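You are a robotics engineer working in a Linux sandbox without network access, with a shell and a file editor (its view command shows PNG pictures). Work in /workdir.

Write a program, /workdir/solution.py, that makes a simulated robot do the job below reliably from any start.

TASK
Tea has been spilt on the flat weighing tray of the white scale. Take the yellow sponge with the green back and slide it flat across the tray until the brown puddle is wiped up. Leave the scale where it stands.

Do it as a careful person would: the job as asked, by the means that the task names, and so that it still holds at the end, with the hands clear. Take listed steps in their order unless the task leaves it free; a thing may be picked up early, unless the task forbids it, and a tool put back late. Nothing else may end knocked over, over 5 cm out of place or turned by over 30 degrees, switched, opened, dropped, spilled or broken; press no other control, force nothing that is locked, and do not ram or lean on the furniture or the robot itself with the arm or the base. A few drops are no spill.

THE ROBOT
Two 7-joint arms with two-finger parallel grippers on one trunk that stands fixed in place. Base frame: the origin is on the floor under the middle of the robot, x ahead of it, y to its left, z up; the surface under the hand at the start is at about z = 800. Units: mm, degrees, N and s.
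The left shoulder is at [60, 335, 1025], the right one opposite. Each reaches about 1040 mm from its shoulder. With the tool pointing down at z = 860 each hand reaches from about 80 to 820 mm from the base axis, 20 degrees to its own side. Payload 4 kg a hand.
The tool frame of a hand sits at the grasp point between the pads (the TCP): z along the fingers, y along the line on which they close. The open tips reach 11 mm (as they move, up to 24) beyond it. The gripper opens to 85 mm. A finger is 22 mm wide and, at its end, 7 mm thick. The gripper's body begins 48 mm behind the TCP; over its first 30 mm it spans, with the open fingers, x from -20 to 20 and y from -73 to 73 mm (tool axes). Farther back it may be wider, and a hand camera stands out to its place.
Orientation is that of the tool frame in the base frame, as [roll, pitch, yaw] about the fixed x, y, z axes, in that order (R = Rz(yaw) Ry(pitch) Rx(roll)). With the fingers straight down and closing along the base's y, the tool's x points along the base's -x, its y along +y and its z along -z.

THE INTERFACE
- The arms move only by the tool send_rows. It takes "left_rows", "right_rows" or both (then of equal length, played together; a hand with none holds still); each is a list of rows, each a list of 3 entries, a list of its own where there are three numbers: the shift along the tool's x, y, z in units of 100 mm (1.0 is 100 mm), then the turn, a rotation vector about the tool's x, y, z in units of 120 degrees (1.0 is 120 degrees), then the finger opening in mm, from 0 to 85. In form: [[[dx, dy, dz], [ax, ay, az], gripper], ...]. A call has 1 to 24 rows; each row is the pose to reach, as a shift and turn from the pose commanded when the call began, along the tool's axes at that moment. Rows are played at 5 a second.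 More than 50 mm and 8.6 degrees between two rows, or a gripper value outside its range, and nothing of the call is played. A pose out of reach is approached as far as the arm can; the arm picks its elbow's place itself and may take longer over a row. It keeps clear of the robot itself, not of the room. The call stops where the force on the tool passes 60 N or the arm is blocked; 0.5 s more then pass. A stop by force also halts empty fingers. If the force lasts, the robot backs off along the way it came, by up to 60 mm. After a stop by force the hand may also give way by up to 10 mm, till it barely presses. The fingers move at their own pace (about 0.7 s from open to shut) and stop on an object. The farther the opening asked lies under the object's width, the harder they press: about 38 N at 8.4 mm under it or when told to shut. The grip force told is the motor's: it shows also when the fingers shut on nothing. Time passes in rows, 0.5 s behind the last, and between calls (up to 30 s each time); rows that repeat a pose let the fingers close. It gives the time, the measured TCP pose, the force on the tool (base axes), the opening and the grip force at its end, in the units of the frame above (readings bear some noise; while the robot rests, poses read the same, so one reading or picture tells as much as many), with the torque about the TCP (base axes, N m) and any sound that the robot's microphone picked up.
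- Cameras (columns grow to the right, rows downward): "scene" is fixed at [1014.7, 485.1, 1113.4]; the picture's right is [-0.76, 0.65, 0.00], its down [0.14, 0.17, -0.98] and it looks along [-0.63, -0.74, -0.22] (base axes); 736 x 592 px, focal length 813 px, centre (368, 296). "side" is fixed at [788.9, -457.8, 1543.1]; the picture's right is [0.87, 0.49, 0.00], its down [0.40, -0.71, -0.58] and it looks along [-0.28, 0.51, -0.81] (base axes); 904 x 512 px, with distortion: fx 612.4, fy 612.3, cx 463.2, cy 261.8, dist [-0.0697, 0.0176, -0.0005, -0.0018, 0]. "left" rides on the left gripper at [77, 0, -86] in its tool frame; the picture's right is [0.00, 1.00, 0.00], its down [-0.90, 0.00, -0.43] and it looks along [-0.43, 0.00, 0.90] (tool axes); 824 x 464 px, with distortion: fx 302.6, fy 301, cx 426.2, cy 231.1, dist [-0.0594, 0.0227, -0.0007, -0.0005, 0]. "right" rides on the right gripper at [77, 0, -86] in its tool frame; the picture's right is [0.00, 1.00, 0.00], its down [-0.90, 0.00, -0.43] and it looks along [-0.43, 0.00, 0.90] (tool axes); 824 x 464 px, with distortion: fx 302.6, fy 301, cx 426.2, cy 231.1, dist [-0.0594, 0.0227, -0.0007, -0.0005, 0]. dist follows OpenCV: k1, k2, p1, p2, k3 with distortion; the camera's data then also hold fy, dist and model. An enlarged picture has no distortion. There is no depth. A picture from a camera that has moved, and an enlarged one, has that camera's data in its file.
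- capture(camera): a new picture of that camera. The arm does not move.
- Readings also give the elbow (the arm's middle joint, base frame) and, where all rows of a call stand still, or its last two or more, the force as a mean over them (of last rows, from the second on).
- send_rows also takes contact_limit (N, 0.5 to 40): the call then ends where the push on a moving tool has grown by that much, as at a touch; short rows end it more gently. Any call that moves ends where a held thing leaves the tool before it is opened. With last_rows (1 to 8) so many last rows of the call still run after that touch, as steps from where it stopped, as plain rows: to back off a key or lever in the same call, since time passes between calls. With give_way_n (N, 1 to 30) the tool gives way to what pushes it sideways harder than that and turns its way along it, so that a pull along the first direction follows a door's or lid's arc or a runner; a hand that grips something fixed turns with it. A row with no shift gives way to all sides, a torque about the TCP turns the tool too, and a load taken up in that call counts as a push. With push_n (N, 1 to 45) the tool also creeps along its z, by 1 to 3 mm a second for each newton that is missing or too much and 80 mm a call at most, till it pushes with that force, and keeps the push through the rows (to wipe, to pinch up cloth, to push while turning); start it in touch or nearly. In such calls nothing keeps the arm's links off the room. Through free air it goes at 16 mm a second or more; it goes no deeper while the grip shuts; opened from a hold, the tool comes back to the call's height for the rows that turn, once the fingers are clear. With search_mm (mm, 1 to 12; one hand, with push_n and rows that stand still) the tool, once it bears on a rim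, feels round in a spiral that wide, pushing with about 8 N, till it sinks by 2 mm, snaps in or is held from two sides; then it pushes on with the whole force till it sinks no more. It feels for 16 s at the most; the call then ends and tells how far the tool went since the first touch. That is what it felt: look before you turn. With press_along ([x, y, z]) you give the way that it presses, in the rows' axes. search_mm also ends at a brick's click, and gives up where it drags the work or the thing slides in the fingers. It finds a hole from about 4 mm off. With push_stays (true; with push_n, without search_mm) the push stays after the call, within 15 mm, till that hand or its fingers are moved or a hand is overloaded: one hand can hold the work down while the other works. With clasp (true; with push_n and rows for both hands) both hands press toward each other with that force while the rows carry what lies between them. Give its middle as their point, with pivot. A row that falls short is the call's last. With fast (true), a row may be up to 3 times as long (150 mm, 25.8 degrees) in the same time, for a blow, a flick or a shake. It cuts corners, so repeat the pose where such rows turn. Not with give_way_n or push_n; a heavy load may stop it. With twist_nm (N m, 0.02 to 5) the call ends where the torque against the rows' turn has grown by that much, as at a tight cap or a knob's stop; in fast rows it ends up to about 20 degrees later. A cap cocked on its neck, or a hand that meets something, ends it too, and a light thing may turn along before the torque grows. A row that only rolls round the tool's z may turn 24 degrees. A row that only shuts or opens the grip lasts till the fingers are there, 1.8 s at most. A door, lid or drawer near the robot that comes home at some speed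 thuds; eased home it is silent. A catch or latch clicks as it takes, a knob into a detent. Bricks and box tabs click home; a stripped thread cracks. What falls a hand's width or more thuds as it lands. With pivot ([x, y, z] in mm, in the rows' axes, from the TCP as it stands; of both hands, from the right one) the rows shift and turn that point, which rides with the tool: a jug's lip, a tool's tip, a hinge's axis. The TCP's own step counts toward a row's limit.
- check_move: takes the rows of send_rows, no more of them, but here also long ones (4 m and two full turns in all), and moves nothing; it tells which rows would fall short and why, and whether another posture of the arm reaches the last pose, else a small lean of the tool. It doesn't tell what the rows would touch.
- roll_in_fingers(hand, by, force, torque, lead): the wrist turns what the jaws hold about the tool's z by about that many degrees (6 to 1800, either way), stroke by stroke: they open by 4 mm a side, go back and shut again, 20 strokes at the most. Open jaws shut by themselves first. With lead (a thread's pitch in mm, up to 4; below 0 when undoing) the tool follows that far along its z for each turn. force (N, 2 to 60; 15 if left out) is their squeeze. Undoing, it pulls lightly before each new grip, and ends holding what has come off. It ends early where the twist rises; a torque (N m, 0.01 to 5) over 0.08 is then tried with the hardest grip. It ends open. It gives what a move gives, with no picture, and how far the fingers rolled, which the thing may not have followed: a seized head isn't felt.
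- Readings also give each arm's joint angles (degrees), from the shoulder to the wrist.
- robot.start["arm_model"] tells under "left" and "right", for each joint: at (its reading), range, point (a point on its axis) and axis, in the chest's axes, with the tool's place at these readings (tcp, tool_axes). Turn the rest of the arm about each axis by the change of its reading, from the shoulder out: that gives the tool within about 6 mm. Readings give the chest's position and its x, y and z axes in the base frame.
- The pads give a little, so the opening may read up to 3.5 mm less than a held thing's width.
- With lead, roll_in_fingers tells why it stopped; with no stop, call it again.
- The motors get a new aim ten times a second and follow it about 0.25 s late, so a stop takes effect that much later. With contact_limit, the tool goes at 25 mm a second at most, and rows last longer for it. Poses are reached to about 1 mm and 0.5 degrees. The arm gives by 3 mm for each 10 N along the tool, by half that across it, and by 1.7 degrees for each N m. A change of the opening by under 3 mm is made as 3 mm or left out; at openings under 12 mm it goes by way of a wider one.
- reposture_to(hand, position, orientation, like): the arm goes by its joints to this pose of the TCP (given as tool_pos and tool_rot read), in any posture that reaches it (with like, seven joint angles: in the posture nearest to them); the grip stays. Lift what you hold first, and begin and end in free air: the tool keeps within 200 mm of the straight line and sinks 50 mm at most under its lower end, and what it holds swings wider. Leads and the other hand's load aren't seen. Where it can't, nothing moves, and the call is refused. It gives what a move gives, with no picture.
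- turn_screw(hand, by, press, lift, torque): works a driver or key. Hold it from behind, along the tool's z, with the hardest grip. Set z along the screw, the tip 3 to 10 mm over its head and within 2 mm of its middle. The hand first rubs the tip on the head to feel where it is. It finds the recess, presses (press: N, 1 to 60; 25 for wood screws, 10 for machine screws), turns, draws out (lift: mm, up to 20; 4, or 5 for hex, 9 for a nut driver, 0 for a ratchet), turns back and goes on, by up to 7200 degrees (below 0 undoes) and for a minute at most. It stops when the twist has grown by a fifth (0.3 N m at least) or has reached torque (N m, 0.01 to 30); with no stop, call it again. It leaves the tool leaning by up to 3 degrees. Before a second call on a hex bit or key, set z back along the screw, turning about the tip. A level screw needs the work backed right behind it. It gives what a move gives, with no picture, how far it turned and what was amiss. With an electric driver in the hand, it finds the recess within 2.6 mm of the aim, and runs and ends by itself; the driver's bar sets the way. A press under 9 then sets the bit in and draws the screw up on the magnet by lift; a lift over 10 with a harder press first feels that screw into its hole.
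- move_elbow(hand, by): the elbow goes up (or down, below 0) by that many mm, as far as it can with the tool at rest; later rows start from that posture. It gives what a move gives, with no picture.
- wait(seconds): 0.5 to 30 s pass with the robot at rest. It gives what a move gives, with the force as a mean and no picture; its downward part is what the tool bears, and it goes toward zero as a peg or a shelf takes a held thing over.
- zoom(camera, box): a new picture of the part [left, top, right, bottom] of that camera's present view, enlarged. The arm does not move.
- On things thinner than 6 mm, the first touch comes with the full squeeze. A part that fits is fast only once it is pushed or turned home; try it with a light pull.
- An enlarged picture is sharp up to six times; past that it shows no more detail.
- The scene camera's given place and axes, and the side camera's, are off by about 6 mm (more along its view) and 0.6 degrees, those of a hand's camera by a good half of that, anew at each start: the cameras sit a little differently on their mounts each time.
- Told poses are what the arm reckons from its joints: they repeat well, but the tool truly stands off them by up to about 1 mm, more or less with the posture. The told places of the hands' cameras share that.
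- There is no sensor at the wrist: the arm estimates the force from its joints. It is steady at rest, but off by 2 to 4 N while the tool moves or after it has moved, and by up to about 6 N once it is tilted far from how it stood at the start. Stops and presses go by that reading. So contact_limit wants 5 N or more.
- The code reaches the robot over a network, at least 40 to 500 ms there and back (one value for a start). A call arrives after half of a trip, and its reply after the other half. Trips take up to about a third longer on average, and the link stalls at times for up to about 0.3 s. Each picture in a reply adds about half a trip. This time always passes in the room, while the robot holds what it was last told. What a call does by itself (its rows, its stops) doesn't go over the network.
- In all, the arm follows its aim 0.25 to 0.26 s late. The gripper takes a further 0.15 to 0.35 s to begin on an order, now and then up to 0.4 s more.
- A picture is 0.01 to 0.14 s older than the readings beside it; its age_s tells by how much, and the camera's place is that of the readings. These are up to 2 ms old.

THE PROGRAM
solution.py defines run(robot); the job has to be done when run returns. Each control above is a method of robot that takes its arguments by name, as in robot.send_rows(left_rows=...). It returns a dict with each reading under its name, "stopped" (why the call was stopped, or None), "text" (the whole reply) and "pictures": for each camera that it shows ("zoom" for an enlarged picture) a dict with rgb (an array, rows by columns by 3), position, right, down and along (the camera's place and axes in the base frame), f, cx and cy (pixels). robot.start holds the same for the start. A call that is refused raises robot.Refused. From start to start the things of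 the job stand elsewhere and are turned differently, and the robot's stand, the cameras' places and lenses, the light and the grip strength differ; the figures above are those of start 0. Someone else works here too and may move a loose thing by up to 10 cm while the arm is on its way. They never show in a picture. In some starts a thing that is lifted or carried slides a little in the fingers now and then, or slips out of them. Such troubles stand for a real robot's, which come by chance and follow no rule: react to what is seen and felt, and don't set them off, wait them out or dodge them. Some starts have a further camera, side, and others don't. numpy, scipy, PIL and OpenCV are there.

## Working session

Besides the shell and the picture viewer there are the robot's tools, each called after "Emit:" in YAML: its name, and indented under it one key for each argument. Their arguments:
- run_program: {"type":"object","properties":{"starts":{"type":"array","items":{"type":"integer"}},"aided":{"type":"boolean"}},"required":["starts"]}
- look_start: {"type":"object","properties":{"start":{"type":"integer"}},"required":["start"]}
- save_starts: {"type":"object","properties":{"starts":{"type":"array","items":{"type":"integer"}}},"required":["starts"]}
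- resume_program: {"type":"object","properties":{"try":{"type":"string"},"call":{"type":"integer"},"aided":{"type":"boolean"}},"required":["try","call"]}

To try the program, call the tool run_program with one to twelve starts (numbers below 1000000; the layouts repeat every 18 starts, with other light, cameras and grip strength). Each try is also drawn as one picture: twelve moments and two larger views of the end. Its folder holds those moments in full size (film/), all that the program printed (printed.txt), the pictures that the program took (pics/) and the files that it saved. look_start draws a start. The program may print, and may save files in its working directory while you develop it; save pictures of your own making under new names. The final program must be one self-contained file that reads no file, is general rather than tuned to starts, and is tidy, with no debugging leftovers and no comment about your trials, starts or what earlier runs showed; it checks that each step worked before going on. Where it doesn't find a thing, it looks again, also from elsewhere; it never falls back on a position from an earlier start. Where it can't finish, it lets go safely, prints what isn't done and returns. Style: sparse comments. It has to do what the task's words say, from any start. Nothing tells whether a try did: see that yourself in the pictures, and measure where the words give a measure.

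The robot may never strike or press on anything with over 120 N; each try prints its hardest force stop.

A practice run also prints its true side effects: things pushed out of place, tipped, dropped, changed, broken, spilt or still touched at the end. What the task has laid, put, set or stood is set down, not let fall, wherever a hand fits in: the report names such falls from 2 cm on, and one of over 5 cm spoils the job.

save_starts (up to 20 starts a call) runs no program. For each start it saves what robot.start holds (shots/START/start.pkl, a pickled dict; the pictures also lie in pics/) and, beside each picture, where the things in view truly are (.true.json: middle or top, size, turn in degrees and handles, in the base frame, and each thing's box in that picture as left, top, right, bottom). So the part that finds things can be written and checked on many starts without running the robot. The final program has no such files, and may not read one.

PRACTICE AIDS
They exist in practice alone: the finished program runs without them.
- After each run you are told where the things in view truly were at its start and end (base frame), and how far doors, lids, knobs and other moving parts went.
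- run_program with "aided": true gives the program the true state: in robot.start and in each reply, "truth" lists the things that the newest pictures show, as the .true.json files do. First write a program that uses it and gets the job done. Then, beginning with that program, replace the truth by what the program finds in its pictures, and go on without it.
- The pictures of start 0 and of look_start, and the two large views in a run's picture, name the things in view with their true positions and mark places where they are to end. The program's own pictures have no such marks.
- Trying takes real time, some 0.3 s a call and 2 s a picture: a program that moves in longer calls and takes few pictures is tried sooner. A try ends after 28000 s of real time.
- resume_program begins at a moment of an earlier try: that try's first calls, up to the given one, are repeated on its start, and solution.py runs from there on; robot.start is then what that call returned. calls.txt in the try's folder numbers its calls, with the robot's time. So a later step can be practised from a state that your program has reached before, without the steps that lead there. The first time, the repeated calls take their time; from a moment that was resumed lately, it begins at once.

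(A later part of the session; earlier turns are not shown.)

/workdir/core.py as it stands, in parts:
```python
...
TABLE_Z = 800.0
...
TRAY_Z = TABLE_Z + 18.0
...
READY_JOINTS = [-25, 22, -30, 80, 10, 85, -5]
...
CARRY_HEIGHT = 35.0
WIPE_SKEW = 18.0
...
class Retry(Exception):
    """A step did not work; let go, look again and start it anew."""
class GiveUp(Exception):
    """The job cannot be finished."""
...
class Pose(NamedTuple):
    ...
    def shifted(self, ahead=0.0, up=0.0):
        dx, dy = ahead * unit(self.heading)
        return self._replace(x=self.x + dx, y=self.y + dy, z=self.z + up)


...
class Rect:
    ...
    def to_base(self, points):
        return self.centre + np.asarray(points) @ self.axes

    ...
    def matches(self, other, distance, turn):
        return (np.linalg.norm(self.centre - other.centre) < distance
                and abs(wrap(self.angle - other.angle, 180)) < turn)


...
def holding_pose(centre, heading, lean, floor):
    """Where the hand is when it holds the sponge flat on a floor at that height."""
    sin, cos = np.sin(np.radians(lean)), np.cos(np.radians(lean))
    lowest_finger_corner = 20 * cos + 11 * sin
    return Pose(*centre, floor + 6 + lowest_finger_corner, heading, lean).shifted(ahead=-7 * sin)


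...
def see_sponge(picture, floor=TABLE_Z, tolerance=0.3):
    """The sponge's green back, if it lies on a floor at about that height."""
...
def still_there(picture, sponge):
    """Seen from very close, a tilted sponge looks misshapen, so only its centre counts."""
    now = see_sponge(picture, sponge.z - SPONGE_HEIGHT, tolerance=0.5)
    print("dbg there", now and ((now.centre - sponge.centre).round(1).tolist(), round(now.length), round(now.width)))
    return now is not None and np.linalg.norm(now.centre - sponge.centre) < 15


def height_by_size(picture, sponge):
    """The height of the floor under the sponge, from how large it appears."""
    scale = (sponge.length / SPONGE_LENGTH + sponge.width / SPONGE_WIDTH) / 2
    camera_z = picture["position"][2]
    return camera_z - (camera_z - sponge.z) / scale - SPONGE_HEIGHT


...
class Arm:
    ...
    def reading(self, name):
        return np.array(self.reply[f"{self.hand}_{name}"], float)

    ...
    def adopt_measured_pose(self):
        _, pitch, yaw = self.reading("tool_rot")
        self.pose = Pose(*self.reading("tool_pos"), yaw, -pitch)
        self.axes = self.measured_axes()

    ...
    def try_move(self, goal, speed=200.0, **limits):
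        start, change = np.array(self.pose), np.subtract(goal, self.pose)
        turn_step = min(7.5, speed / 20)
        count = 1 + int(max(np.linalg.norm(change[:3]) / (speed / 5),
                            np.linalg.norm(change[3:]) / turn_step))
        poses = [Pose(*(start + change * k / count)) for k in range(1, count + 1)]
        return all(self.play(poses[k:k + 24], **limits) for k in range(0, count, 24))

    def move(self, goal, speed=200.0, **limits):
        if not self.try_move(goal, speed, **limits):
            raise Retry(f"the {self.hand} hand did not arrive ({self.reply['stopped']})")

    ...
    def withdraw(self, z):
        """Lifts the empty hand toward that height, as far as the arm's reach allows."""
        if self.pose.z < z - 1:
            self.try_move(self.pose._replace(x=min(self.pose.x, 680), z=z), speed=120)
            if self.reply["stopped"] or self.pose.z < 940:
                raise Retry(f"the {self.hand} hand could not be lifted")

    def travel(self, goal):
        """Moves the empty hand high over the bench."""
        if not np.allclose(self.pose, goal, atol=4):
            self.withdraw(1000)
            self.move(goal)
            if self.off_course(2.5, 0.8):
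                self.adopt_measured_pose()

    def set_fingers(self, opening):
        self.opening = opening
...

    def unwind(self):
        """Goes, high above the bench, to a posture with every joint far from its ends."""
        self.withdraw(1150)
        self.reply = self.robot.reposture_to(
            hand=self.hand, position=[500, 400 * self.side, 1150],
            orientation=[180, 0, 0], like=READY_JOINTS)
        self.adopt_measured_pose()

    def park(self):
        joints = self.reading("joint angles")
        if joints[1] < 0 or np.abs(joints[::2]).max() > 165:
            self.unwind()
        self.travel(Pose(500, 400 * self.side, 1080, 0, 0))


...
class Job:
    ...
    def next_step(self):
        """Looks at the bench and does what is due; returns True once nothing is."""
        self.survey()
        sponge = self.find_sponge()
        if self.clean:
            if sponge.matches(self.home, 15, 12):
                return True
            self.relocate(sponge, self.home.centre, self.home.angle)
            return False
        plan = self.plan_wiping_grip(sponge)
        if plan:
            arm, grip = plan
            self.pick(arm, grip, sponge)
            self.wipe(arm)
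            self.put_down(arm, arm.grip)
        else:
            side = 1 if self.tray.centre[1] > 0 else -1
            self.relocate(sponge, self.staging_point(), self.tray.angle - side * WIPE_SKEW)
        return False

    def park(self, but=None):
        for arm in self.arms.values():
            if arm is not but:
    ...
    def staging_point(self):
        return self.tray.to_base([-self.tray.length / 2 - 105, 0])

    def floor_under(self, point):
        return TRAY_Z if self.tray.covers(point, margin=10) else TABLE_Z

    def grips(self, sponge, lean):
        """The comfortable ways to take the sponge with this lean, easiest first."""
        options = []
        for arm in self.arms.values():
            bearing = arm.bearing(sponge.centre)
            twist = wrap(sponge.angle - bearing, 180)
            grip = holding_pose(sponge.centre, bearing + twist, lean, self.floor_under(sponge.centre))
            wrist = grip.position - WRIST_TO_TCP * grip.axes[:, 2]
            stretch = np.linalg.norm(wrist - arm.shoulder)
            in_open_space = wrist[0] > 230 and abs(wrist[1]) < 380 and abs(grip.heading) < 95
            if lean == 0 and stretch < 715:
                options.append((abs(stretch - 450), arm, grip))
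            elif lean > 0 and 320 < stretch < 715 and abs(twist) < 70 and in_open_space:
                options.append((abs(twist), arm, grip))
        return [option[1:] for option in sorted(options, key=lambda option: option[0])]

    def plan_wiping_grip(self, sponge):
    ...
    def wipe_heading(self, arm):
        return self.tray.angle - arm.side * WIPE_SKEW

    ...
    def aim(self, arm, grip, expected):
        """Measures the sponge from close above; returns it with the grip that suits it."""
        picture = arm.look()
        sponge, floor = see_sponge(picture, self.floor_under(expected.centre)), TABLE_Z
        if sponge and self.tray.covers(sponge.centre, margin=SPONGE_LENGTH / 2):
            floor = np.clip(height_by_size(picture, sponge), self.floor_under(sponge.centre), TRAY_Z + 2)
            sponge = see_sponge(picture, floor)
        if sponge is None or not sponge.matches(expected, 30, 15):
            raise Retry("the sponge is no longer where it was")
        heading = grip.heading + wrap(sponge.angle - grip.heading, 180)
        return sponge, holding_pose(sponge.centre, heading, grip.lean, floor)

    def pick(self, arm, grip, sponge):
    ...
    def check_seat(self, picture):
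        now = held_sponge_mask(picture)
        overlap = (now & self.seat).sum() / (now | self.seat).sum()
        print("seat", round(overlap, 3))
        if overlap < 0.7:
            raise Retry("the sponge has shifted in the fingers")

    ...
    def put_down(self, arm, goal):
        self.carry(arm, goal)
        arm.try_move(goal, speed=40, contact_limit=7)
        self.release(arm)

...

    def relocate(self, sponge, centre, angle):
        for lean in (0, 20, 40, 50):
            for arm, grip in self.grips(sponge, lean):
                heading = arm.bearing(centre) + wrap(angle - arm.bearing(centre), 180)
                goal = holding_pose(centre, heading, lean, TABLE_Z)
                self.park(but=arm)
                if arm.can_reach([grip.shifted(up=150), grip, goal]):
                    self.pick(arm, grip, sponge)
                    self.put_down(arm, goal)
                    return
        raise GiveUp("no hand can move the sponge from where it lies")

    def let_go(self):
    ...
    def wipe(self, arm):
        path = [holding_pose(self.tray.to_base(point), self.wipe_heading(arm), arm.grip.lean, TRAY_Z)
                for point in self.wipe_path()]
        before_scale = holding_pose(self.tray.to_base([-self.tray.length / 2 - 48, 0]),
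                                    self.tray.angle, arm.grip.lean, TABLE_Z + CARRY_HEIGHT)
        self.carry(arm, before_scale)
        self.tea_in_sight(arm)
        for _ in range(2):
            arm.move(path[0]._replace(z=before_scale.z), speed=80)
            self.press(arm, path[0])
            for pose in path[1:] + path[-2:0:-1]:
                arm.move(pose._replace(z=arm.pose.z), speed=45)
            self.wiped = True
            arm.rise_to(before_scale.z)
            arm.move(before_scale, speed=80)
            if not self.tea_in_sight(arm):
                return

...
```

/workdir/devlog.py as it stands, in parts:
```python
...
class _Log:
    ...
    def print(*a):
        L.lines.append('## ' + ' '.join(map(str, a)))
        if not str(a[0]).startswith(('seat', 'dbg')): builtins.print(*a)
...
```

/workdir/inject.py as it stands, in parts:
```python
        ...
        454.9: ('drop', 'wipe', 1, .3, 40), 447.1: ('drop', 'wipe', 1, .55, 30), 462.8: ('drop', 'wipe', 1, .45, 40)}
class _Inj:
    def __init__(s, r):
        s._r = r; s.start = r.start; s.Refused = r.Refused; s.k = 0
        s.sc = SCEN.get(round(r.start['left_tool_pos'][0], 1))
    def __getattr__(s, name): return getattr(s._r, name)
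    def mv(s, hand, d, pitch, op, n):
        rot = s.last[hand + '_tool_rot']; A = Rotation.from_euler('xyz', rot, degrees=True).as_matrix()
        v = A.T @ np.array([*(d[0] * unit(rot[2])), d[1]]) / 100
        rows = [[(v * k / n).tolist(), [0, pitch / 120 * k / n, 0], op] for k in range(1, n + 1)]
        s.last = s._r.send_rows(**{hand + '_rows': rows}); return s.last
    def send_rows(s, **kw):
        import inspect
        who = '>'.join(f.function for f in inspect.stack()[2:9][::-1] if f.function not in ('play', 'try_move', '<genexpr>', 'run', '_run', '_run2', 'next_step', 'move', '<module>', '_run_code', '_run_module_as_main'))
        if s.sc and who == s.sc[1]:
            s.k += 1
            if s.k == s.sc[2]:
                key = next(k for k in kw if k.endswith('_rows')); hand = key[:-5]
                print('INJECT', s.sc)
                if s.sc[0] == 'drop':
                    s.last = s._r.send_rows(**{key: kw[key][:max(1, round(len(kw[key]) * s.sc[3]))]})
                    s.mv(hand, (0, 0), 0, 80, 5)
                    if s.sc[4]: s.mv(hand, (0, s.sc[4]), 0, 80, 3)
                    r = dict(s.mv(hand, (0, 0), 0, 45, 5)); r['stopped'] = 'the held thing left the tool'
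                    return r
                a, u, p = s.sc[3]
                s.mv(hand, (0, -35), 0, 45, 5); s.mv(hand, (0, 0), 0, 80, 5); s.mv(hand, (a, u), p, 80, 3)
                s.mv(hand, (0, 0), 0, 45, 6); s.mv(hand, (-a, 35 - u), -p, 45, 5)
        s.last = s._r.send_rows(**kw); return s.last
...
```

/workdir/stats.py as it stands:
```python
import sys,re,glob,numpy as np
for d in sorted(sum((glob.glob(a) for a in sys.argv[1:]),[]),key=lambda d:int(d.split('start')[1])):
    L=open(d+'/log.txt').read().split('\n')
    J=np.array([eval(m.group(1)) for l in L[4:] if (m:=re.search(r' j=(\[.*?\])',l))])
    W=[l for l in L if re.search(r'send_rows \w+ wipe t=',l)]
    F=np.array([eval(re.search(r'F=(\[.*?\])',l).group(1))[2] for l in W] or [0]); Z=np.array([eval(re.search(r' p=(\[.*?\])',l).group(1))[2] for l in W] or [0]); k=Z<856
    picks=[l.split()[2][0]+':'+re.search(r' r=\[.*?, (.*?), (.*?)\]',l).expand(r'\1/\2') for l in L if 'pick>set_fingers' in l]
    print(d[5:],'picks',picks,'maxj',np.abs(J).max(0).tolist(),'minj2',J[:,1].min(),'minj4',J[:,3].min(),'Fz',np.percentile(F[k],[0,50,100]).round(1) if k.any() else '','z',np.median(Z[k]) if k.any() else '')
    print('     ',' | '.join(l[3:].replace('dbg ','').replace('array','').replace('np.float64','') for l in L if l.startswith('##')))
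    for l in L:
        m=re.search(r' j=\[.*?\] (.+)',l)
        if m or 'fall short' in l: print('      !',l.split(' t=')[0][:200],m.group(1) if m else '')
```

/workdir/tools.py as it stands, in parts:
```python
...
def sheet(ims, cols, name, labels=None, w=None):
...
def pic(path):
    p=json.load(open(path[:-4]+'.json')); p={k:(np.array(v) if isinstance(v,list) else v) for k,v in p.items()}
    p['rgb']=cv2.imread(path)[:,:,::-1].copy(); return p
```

```bash
cd /workdir && python3 - <<'EOF'
s=open('core.py').read()
def rep(a,b):
    global s
    assert s.count(a)==1,(s.count(a),a)
    s=s.replace(a,b)
rep('''        if not np.allclose(self.pose, goal, atol=4):
            self.withdraw(1000)
            self.move(goal)
''','''        self.withdraw(1000)
        if self.wound_up():
            self.unwind()
        if not np.allclose(self.pose, goal, atol=4):
            self.move(goal)
''')
rep('''    def unwind(self):
''','''    def wound_up(self):
        joints = self.reading("joint angles")
        return joints[1] < 0 or joints[5] < -10 or np.abs(joints[::2]).max() > 165

    def unwind(self):
''')
rep('''        joints = self.reading("joint angles")
        if joints[1] < 0 or np.abs(joints[::2]).max() > 165:
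            self.unwind()
        self.travel(''','''        self.travel(''')
rep('''        if self.clean:
            if sponge.matches(self.home, 15, 12):
                return True
            self.relocate(sponge, self.home.centre, self.home.angle)
            return False
        plan = self.plan_wiping_grip(sponge)
        if plan:
            arm, grip = plan
            self.pick(arm, grip, sponge)
            self.wipe(arm)
            self.put_down(arm, arm.grip)
        else:
            side = 1 if self.tray.centre[1] > 0 else -1
            self.relocate(sponge, self.staging_point(), self.tray.angle - side * WIPE_SKEW)
        return False
''','''        if self.clean:
            if sponge.matches(self.home, 15, 12):
                return True
            if self.relocate(sponge, self.home.centre, self.home.angle):
                return False
        elif plan := self.plan_wiping_grip(sponge):
            arm, grip = plan
            self.pick(arm, grip, sponge)
            self.wipe(arm)
            self.put_down(arm, arm.grip)
            return False

        # From where it lies no hand can do the next step, so it goes before the scale first.
        nearer = self.arms["left" if self.tray.centre[1] > 0 else "right"]
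        if not self.relocate(sponge, self.staging_point(), self.wipe_heading(nearer)):
            raise Retry("no hand can move the sponge from where it lies")
        return False
''')
rep('''    def relocate(self, sponge, centre, angle):
''','''    def relocate(self, sponge, centre, angle):
        """Lays the sponge down there; returns False if no hand reaches both places."""
''')
rep('''grip, goal]):
                    self.pick(arm, grip, sponge)
                    self.put_down(arm, goal)
                    return
        raise GiveUp("no hand can move the sponge from where it lies")
''','''grip, goal, goal.shifted(up=150)]):
                    self.pick(arm, grip, sponge)
                    self.put_down(arm, goal)
                    return True
        return False
''')
open('core.py','w').write(s)
s=open('inject.py').read()
i=s.index('SCEN'); j=s.index('class _Inj')
s=s[:i]+'''SCEN = {454.9: ('drop', 'wipe', 1, .3, 40), 462.8: ('drop', 'wipe', 1, .45, 40), 458.9: ('drop', 'wipe', 3, .5, 40)}
'''+s[j:]
open('inject.py','w').write(s)
EOF
cat core.py devlog.py inject.py > solution.py; python3 -c "import solution, sys; print(sys.version)"
```

```text
3.13.15 (main, Aug  5 2026, 12:25:43) [GCC 15.3.0]
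```

Emit:
run_program:
  starts: [114,115,109]

```text
start 114: the program ran to its end; ended at 228 s after 143 calls; force stops 0; side effects: none; picture: runs/011_start114/film.png
truly, at the start (base frame, mm): sponge middle [481.0, 255.0, 816.0]; whale-fall blue cord spool middle [803.0, 289.0, 922.0], turned -90.0 degrees; jade blue cord spool middle [803.0, 259.0, 922.0], turned -90.0 degrees; prussian blue cord spool middle [803.0, 318.0, 922.0], turned -90.0 degrees; iceland blue cord spool middle [803.0, 348.0, 922.0], turned -90.0 degrees; wrapped dusky rose spool middle [750.0, 358.0, 815.0], turned -17.0 degrees; wrapped striped spool middle [757.0, 232.0, 813.0], turned -106.0 degrees; kraft sample tray middle [820.0, 280.0, 944.0], turned -90.0 degrees; moonlight blue cord spool middle [832.0, 288.0, 956.0], turned -90.0 degrees; wave blue cord spool middle [832.0, 318.0, 956.0], turned -90.0 degrees; sea blue cord spool middle [832.0, 347.0, 956.0], turned -90.0 degrees; wrapped purple cone middle [788.0, 265.0, 815.0], turned -100.0 degrees; slate twin pack middle [770.0, 186.0, 814.0], turned -110.0 degrees; mailing box lid middle [756.0, -200.0, 842.0], turned to -0.0 degrees (shut 0.0, open 115.0); navy twin pack middle [762.0, 140.0, 814.0], turned -93.0 degrees; wrapped plum spool middle [796.0, 346.0, 815.0], turned -111.0 degrees
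truly, at the end (base frame, mm): sponge middle [481.0, 258.0, 816.0]; spray bottle trigger middle [588.0, -607.0, 1025.0], turned to -0.0 degrees (shut 0.0, open 20.0); spray bottle middle [620.0, -625.0, 935.0], turned -30.0 degrees; iceland blue cord spool middle [803.0, 348.0, 922.0], turned -90.0 degrees; prussian blue cord spool middle [803.0, 318.0, 922.0], turned -90.0 degrees; sea blue cord spool middle [832.0, 347.0, 956.0], turned -90.0 degrees; whale-fall blue cord spool middle [803.0, 289.0, 922.0], turned -90.0 degrees; wrapped lilac spool middle [727.0, 491.0, 814.0], turned 174.0 degrees; wave blue cord spool middle [832.0, 318.0, 956.0], turned -90.0 degrees; green cord sample sachet middle [740.0, -445.0, 801.0], turned -96.0 degrees; wrapped dusky rose spool middle [750.0, 358.0, 815.0], turned -17.0 degrees; red cord sample sachet middle [750.0, -365.0, 801.0], turned -86.0 degrees; jade blue cord spool middle [803.0, 259.0, 922.0], turned -90.0 degrees; moonlight blue cord spool middle [832.0, 288.0, 956.0], turned -90.0 degrees; kraft sample tray middle [820.0, 280.0, 944.0], turned -90.0 degrees; wrapped coral spool middle [738.0, 536.0, 814.0], turned 72.0 degrees
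truly, parts that move: mailing box lid turns from 0 (shut) to 115 (open) degrees: -0 at the start, -0 to -0 on the way, -0 at the end; bench scale tare button slides from 0 (shut) to 2 (open) mm: -0 at the start, -0 to -0 on the way, -0 at the end; spray bottle trigger turns from 0 (shut) to 20 (open) degrees: -0 at the start, -0 to -0 on the way, -0 at the end; printer power switch turns from -12 (shut) to 12 (open) degrees: -12 at the start, -12 to -12 on the way, -12 at the end; print button slides from 0 (shut) to 2 (open) mm: -0 at the start, -0 to -0 on the way, -0 at the end; printer lid turns from 0 (shut) to 105 (open) degrees: -0 at the start, -0 to -0 on the way, -0 at the end
INJECT ('drop', 'wipe', 1, 0.45, 40)
Trying again: the sponge slipped out of the fingers.
The tea is wiped up and the sponge is back in its place.

start 115: the program ran to its end; ended at 235 s after 153 calls; force stops 0; side effects: none; picture: runs/011_start115/film.png
truly, at the start (base frame, mm): sponge middle [536.0, 99.0, 816.0]; mailing box lid middle [756.0, -150.0, 842.0], turned to -0.0 degrees (shut 0.0, open 115.0); bench scale tare button middle [744.0, -5.0, 819.0], slid to -0.0 (shut 0.0, open 2.0); jade blue cord spool middle [803.0, 309.0, 922.0], turned -90.0 degrees; whale-fall blue cord spool middle [803.0, 339.0, 922.0], turned -90.0 degrees; kraft mailing box middle [765.0, -150.0, 821.0], turned -90.0 degrees; prussian blue cord spool middle [803.0, 368.0, 922.0], turned -90.0 degrees; iceland blue cord spool middle [803.0, 398.0, 922.0], turned -90.0 degrees; kraft sample tray middle [820.0, 330.0, 944.0], turned -90.0 degrees; moonlight blue cord spool middle [832.0, 338.0, 956.0], turned -90.0 degrees; wave blue cord spool middle [832.0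, 368.0, 956.0], turned -90.0 degrees; wrapped striped spool middle [757.0, 282.0, 813.0], turned -106.0 degrees; sea blue cord spool middle [832.0, 397.0, 956.0], turned -90.0 degrees; wrapped dusky rose spool middle [749.0, 408.0, 815.0], turned -17.0 degrees; wrapped purple cone middle [788.0, 316.0, 815.0], turned -100.0 degrees; slate twin pack middle [770.0, 237.0, 814.0], turned -110.0 degrees
truly, at the end (base frame, mm): sponge middle [537.0, 102.0, 816.0]; spray bottle trigger middle [588.0, -557.0, 1025.0], turned to -0.0 degrees (shut 0.0, open 20.0); spray bottle middle [620.0, -575.0, 935.0], turned -30.0 degrees; iceland blue cord spool middle [803.0, 398.0, 922.0], turned -90.0 degrees; prussian blue cord spool middle [803.0, 368.0, 922.0], turned -90.0 degrees; whale-fall blue cord spool middle [803.0, 339.0, 922.0], turned -90.0 degrees; jade blue cord spool middle [803.0, 309.0, 922.0], turned -90.0 degrees; sea blue cord spool middle [832.0, 397.0, 956.0], turned -90.0 degrees; wave blue cord spool middle [832.0, 368.0, 956.0], turned -90.0 degrees; moonlight blue cord spool middle [832.0, 338.0, 956.0], turned -90.0 degrees; kraft sample tray middle [820.0, 330.0, 944.0], turned -90.0 degrees; wrapped dusky rose spool middle [749.0, 408.0, 815.0], turned -17.0 degrees; wrapped lilac spool middle [727.0, 542.0, 814.0], turned 174.0 degrees; red cord sample sachet middle [750.0, -315.0, 801.0], turned -86.0 degrees; wrapped striped spool middle [757.0, 282.0, 813.0], turned -106.0 degrees; wrapped purple cone middle [788.0, 316.0, 815.0], turned -100.0 degrees
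truly, parts that move: mailing box lid turns from 0 (shut) to 115 (open) degrees: -0 at the start, -0 to -0 on the way, -0 at the end; bench scale tare button slides from 0 (shut) to 2 (open) mm: -0 at the start, -0 to -0 on the way, -0 at the end; spray bottle trigger turns from 0 (shut) to 20 (open) degrees: -0 at the start, -0 to -0 on the way, -0 at the end; printer power switch turns from -12 (shut) to 12 (open) degrees: -12 at the start, -12 to -12 on the way, -12 at the end; print button slides from 0 (shut) to 2 (open) mm: -0 at the start, -0 to -0 on the way, -0 at the end; printer lid turns from 0 (shut) to 105 (open) degrees: -0 at the start, -0 to -0 on the way, -0 at the end
INJECT ('drop', 'wipe', 1, 0.3, 40)
Trying again: the sponge slipped out of the fingers.
The tea is wiped up and the sponge is back in its place.

start 109: the program ran to its end; ended at 548 s after 327 calls; force stops 0; side effects: none; picture: runs/011_start109/film.png
truly, at the start (base frame, mm): sponge middle [453.0, 196.0, 816.0]; jade blue cord spool middle [703.0, 309.0, 922.0], turned -90.0 degrees; whale-fall blue cord spool middle [703.0, 339.0, 922.0], turned -90.0 degrees; prussian blue cord spool middle [703.0, 368.0, 922.0], turned -90.0 degrees; kraft sample tray middle [720.0, 330.0, 944.0], turned -90.0 degrees; moonlight blue cord spool middle [732.0, 338.0, 956.0], turned -90.0 degrees; iceland blue cord spool middle [703.0, 398.0, 922.0], turned -90.0 degrees; wave blue cord spool middle [732.0, 368.0, 956.0], turned -90.0 degrees; sea blue cord spool middle [732.0, 397.0, 956.0], turned -90.0 degrees; wrapped striped spool middle [657.0, 282.0, 813.0], turned -106.0 degrees; wrapped purple cone middle [688.0, 315.0, 815.0], turned -100.0 degrees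; slate twin pack middle [670.0, 236.0, 814.0], turned -110.0 degrees; wrapped dusky rose spool middle [650.0, 408.0, 815.0], turned -17.0 degrees; navy twin pack middle [662.0, 190.0, 814.0], turned -93.0 degrees; bench scale tare button middle [644.0, -5.0, 819.0], slid to -0.0 (shut 0.0, open 2.0); purple twin pack middle [703.0, 351.0, 814.0], turned -110.0 degrees
truly, at the end (base frame, mm): sponge middle [456.0, 205.0, 816.0]; spray bottle trigger middle [488.0, -557.0, 1025.0], turned to -0.0 degrees (shut 0.0, open 20.0); spray bottle middle [520.0, -575.0, 935.0], turned -30.0 degrees; jade blue cord spool middle [703.0, 309.0, 922.0], turned -90.0 degrees; kraft sample tray middle [720.0, 330.0, 944.0], turned -90.0 degrees; wrapped dusky rose spool middle [650.0, 408.0, 815.0], turned -17.0 degrees; green cord sample sachet middle [640.0, -395.0, 801.0], turned -96.0 degrees; yellow cord sample sachet middle [650.0, -475.0, 801.0], turned -81.0 degrees; red cord sample sachet middle [650.0, -315.0, 801.0], turned -86.0 degrees; wrapped lilac spool middle [627.0, 541.0, 814.0], turned 174.0 degrees; wrapped purple cone middle [688.0, 315.0, 815.0], turned -100.0 degrees; wrapped plum spool middle [696.0, 396.0, 815.0], turned -111.0 degrees; wrapped striped spool middle [657.0, 282.0, 813.0], turned -106.0 degrees; purple twin pack middle [703.0, 351.0, 814.0], turned -110.0 degrees; clear pack of orange cord middle [687.0, 514.0, 815.0], turned -90.0 degrees; wrapped coral spool middle [638.0, 586.0, 814.0], turned 72.0 degrees
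truly, parts that move: bench scale tare button slides from 0 (shut) to 2 (open) mm: -0 at the start, -0 to -0 on the way, -0 at the end; mailing box lid turns from 0 (shut) to 115 (open) degrees: -0 at the start, -0 to -0 on the way, -0 at the end; spray bottle trigger turns from 0 (shut) to 20 (open) degrees: -0 at the start, -0 to -0 on the way, -0 at the end; print button slides from 0 (shut) to 2 (open) mm: -0 at the start, -0 to -0 on the way, -0 at the end; printer power switch turns from -12 (shut) to 12 (open) degrees: -12 at the start, -12 to -12 on the way, -12 at the end; printer lid turns from 0 (shut) to 105 (open) degrees: -0 at the start, -0 to -0 on the way, -0 at the end
INJECT ('drop', 'wipe', 3, 0.5, 40)
Trying again: the sponge slipped out of the fingers.
The tea is wiped up and the sponge is back in its place.
```

```bash
cd /workdir && python3 stats.py 'runs/011_*' | grep picks | cut -c1-330; grep -E "^##|check_move" runs/011_start109/log.txt | grep -v -E "seat|there" | sed 's/\[\[-8[0-9.]*, -5[0-9.]*\]\]//g; s/(1 is at the shoulder)//g' | cut -c1-170 | head -40
```

```text
011_start109 picks ['r:-40.1/93.1', 'r:-20.3/16.9', 'l:-40.1/-18.6', 'l:-0.1/-16.5', 'l:0.3/-85.3', 'l:0.2/-85.5', 'l:0.1/-85.6', 'l:0.1/-85.2', 'l:0.3/-84.7', 'l:0.1/-85.3', 'l:-0.1/-85.1'] maxj [87, 67, 76, 129, 134, 85, 148] minj2 11 minj4 21 Fz [3.9 5.1 5.8] z 846.3
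011_start114 picks ['r:-40.3/80.7', 'r:-20.2/7.7', 'l:-40.1/-17.6', 'l:0.1/-17.4'] maxj [69, 69, 65, 107, 74, 92, 118] minj2 17 minj4 34 Fz [4.1 5.  6.6] z 847.8
011_start115 picks ['l:-40.4/-51.5', 'r:-20.3/5.0', 'l:-40.2/-19.5', 'l:-0.2/-18.1'] maxj [70, 65, 52, 123, 131, 96, 131] minj2 18 minj4 39 Fz [4.9 5.5 6.5] z 846.3
## dbg tray [734.  48.] 0.2 221 170 154 
10 check_move right plan_wiping_grip>can_reach every row is in reach
## dbg low (array([-0., -0.]), 0.0, 221, 169, 227)
## INJECT ('drop', 'wipe', 3, 0.5, 40)
## Trying again: the sponge slipped out of the fingers.
## dbg tray [734.  48.] 0.2 221 170 171 
49 check_move right relocate>can_reach every row is in reach
## dbg tray [734.  48.] 0.3 220 170 42 
72 check_move left plan_wiping_grip>can_reach every row is in reach
## dbg low (array([1., 6.]), 0.2, 222, 169, 61)
## dbg low (array([0., 6.]), 0.2, 221, 169, 0)
## dbg tray [734.  48.] 0.1 220 170 0 
132 check_move left relocate>can_reach every row is in reach
## dbg tray [734.  48.] 0.2 219 170 0 
157 check_move left relocate>can_reach every row is in reach
## dbg tray [734.  48.] 0.2 219 169 0 
181 check_move left relocate>can_reach every row is in reach
## dbg tray [734.  48.] 0.2 220 170 0 
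205 check_move left relocate>can_reach every row is in reach
## dbg tray [734.  48.] 0.1 220 170 0 
229 check_move left relocate>can_reach every row is in reach
## dbg tray [734.  48.] 0.2 220 169 0 
253 check_move left relocate>can_reach every row is in reach
## dbg tray [734.  48.] 0.3 221 170 0 
277 check_move left relocate>can_reach every row is in reach
## dbg tray [734.  48.] 0.2 221 170 0 
301 check_move left relocate>can_reach every row is in reach
## dbg tray [734.  48.] 0.3 221 170 0 
## The tea is wiped up and the sponge is back in its place.
```

```bash
cd /workdir && cat > /tmp/f.py <<'EOF'
import sys; sys.path.insert(0,'/workdir')
from tools import *
from core import *
fs=sorted(glob.glob('runs/011_start109/pics/*t.png'))
sel=fs[2:6]+fs[-11:]
ims=[]
for f in sel:
    p=pic(f); s=see_sponge(p)
    print(f[-13:],p['position'].round(),s and (s.centre.round(),round(s.angle,1),round(s.length),round(s.width)))
p=pic(fs[-8]); q=pic(fs[-1]); sheet([p['rgb'],q['rgb']],2,'viz/chk4.png',[fs[-8][-13:],fs[-1][-13:]],w=600)
EOF
python3 /tmp/f.py
```

```text
009_right.png [ 562.   -0. 1145.] None
010_right.png [ 5.620e+02 -1.000e+00  1.145e+03] None
/012_left.png [ 577.  400. 1166.] (array([462., 202.]), -86.4, 93, 63)
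017_right.png [ 465.  181. 1043.] (array([456., 199.]), -86.4, 93, 64)
344_right.png [ 560.   -0. 1145.] None
345_right.png [ 560.   -0. 1145.] None
/346_left.png [ 577.  400. 1165.] (array([466., 211.]), -85.1, 93, 63)
/351_left.png [ 470.  156. 1011.] (array([461., 200.]), -85.1, 91, 63)
/353_left.png [464. 145. 967.] (array([461., 200.]), -85.1, 91, 62)
/357_left.png [466. 124. 912.] (array([460., 198.]), -85.2, 90, 62)
/359_left.png [466. 124. 914.] (array([462., 198.]), -84.7, 92, 61)
/361_left.png [466. 124. 946.] None
369_right.png [ 5.590e+02 -1.000e+00  1.146e+03] None
370_right.png [ 5.590e+02 -1.000e+00  1.146e+03] None
/371_left.png [ 576.  400. 1165.] (array([464., 211.]), -86.3, 93, 63)
```

View /workdir/viz/chk4.png

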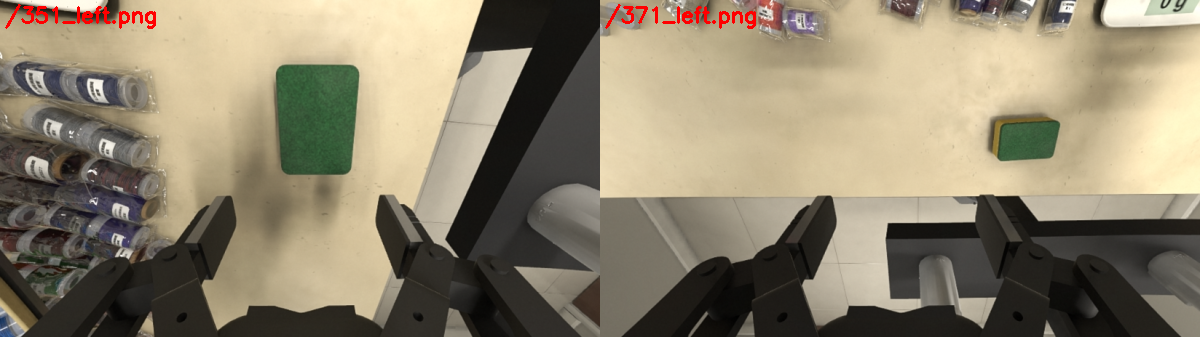

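```bash
cd /workdir && python3 - <<'EOF'
s=open('core.py').read()
def rep(a,b):
    global s
    assert s.count(a)==1,(s.count(a),a)
    s=s.replace(a,b)
rep("sponge.matches(self.home, 15, 12)","sponge.matches(self.home, 30, 15)")
rep("sponge.matches(expected, 30, 15)","sponge.matches(expected, 40, 20)")
open('core_dbg.py','w').write(s)
s=''.join(l for l in s.splitlines(True) if not l.strip().startswith(('print("dbg','print("seat"')))
open('core.py','w').write(s)
EOF
cp core.py solution.py; grep -n "print(" solution.py; python3 -m pyflakes solution.py 2>&1 | head; awk 'length>100' solution.py; sed -n '/^class Job/,/-- planning/p' solution.py
```

```text
369:                print(f"Trying again: {trouble}.")
584:                    print(f"While setting the sponge down: {error}.")
642:        print("The tea is wiped up and the sponge is back in its place.")
645:        print(f"Not done: {left_undone} ({error}).")
650:            print(f"The hands could not be cleared ({error}).")
python3.13: No module named pyflakes
            grip = holding_pose(sponge.centre, bearing + twist, lean, self.floor_under(sponge.centre))
            floor = np.clip(height_by_size(picture, sponge), self.floor_under(sponge.centre), TRAY_Z + 2)
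                    self.put_down(arm, holding_pose(self.staging_point(), heading, arm.grip.lean, TABLE_Z))
        path = [holding_pose(self.tray.to_base(point), self.wipe_heading(arm), arm.grip.lean, TRAY_Z)
class Job:
    def __init__(self, robot):
        self.robot = robot
        self.arms = {hand: Arm(robot, hand) for hand in SIDE}
        self.tray = None
        self.spill = None
        self.home = None
        self.wiped = False
        self.clean = False
        self.seat = None

    def run(self):
        for arm in self.arms.values():
            arm.unwind()
        trouble = "it took too many rounds"
        for _ in range(MAX_ROUNDS):
            try:
                if self.next_step():
                    self.park()
                    return
            except (Retry, self.robot.Refused) as error:
                trouble = str(error)
                print(f"Trying again: {trouble}.")
                self.let_go()
        raise GiveUp(trouble)

    def next_step(self):
        """Looks at the bench and does what is due; returns True once nothing is."""
        self.survey()
        sponge = self.find_sponge()
        if self.clean:
            if sponge.matches(self.home, 30, 15):
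                return True
            if self.relocate(sponge, self.home.centre, self.home.angle):
                return False
        elif plan := self.plan_wiping_grip(sponge):
            arm, grip = plan
            self.pick(arm, grip, sponge)
            self.wipe(arm)
            self.put_down(arm, arm.grip)
            return False

        # From where it lies no hand can do the next step, so it goes before the scale first.
        nearer = self.arms["left" if self.tray.centre[1] > 0 else "right"]
        if not self.relocate(sponge, self.staging_point(), self.wipe_heading(nearer)):
            raise Retry("no hand can move the sponge from where it lies")
        return False

    def park(self, but=None):
        for arm in self.arms.values():
            if arm is not but:
                arm.park()

    def look_from(self, hand, pose):
        arm = self.arms[hand]
        self.park(but=arm)
        arm.travel(pose)
        return arm.look()

    # -- finding things

    def survey(self):
        views = [("right", Pose(560, 0, 1030, 0, 42)), ("right", Pose(560, -170, 1050, 25, 48)),
                 ("left", Pose(520, 90, 1060, -12, 50)), ("right", Pose(640, -60, 1080, 10, 40))]
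        for hand, pose in views:
            tray = see_tray(self.look_from(hand, pose))
            if tray and (tray.tea or self.tray and tray.matches(self.tray, 150, 45)):
                self.tray, self.spill = tray, self.spill or tray.tea
                self.clean = self.wiped and not tray.tea
                return
        raise GiveUp("no scale with tea on it was found")

    def find_sponge(self):
        for arm in sorted(self.arms.values(), key=lambda arm: arm.pose.z):
            sponge = see_sponge(arm.look())
            if sponge:
                return sponge
        for y, lean in ((-150, 0), (150, 0), (-330, 0), (330, 0), (-200, 35), (150, 35)):
            hand = "left" if y > 0 else "right"
            sponge = see_sponge(self.look_from(hand, Pose(510, y, 1070, 0, lean)))
            if sponge:
                return sponge
        raise GiveUp("the sponge was not found")

    # -- planning
```

```bash
cd /workdir && python3 - <<'EOF'
s=open('core.py').read()
def rep(a,b):
    global s
    assert s.count(a)==1,(s.count(a),a)
    s=s.replace(a,b)
rep('''        self.withdraw(1150)
        self.reply = self.robot.reposture_to(
            hand=self.hand, position=[500, 400 * self.side, 1150],
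            orientation=[180, 0, 0], like=READY_JOINTS)
        self.adopt_measured_pose()
''','''        x, y, z = 500, 400 * self.side, 1150
        ready = dict(hand=self.hand, position=[x, y, z], orientation=[180, 0, 0], like=READY_JOINTS)
        self.withdraw(z)
        try:
            self.reply = self.robot.reposture_to(**ready)
        except self.robot.Refused:
            self.try_move(self.pose._replace(x=x, y=y, z=z + 50))
            self.reply = self.robot.reposture_to(**ready)
        self.adopt_measured_pose()
''')
rep('''        options = []
        for arm in self.arms.values():
''','''        options = []
        floor = self.floor_under(sponge.centre)
        for arm in self.arms.values():
''')
rep("bearing + twist, lean, self.floor_under(sponge.centre))","bearing + twist, lean, floor)")
rep('''            floor = np.clip(height_by_size(picture, sponge), self.floor_under(sponge.centre), TRAY_Z + 2)
''','''            lowest = self.floor_under(sponge.centre)
            floor = np.clip(height_by_size(picture, sponge), lowest, TRAY_Z + 2)
''')
rep('''                try:
                    self.put_down(arm, holding_pose(self.staging_point(), heading, arm.grip.lean, TABLE_Z))
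''','''                spot = holding_pose(self.staging_point(), heading, arm.grip.lean, TABLE_Z)
                try:
                    self.put_down(arm, spot)
''')
rep('''        path = [holding_pose(self.tray.to_base(point), self.wipe_heading(arm), arm.grip.lean, TRAY_Z)
''','''        heading, lean = self.wipe_heading(arm), arm.grip.lean
        path = [holding_pose(self.tray.to_base(point), heading, lean, TRAY_Z)
''')
rep("self.tray.angle, arm.grip.lean, TABLE_Z + CARRY_HEIGHT)","self.tray.angle, lean, TABLE_Z + CARRY_HEIGHT)")
open('core.py','w').write(s)
EOF
cp core.py solution.py; awk 'length>100' solution.py; python3 -c "import solution"; md5sum solution.py; sed -n '/-- handling the sponge/,/def carry_z/p' solution.py; python3 -c "
import random; random.seed(5)
out=[]
for l in range(18):
    n=random.randrange(1000,55000)*18+l; out.append(n)
print(out)"
```

```text
35a710bc24aa82bd638a083f3d648d1e  solution.py
    # -- handling the sponge

    def aim(self, arm, grip, expected):
        """Measures the sponge from close above; returns it with the grip that suits it."""
        picture = arm.look()
        sponge, floor = see_sponge(picture, self.floor_under(expected.centre)), TABLE_Z
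        if sponge and self.tray.covers(sponge.centre, margin=SPONGE_LENGTH / 2):
            lowest = self.floor_under(sponge.centre)
            floor = np.clip(height_by_size(picture, sponge), lowest, TRAY_Z + 2)
            sponge = see_sponge(picture, floor)
        if sponge is None or not sponge.matches(expected, 40, 20):
            raise Retry("the sponge is no longer where it was")
        heading = grip.heading + wrap(sponge.angle - grip.heading, 180)
        return sponge, holding_pose(sponge.centre, heading, grip.lean, floor)

    def pick(self, arm, grip, sponge):
        self.park(but=arm)
        arm.travel(grip.shifted(ahead=-20, up=170))
        for height in (100, 55):
            arm.move(grip.shifted(ahead=-20, up=height), speed=120)
            sponge, grip = self.aim(arm, grip, sponge)
        arm.move(grip.shifted(up=38), speed=100)
        arm.move(grip, speed=50, contact_limit=7)
        if not still_there(arm.look(), sponge):
            raise Retry("the sponge is not between the fingers")
        arm.set_fingers(PINCH)
        picture = arm.look()
        if arm.reading("grip_force") < 2 or not still_there(picture, sponge):
            raise Retry("the fingers did not close on the sponge's middle")
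        arm.grip, self.seat = grip, held_sponge_mask(picture)
        self.home = self.home or sponge
        arm.move(grip._replace(z=max(grip.z + 15, self.carry_z(grip.lean))), speed=60)
        self.check_seat(arm.look())

    def carry_z(self, lean):
[752796, 319321, 893036, 440931, 956038, 832487, 890808, 787165, 643256, 52209, 567280, 933365, 311790, 783571, 79178, 203037, 151558, 456587]
```

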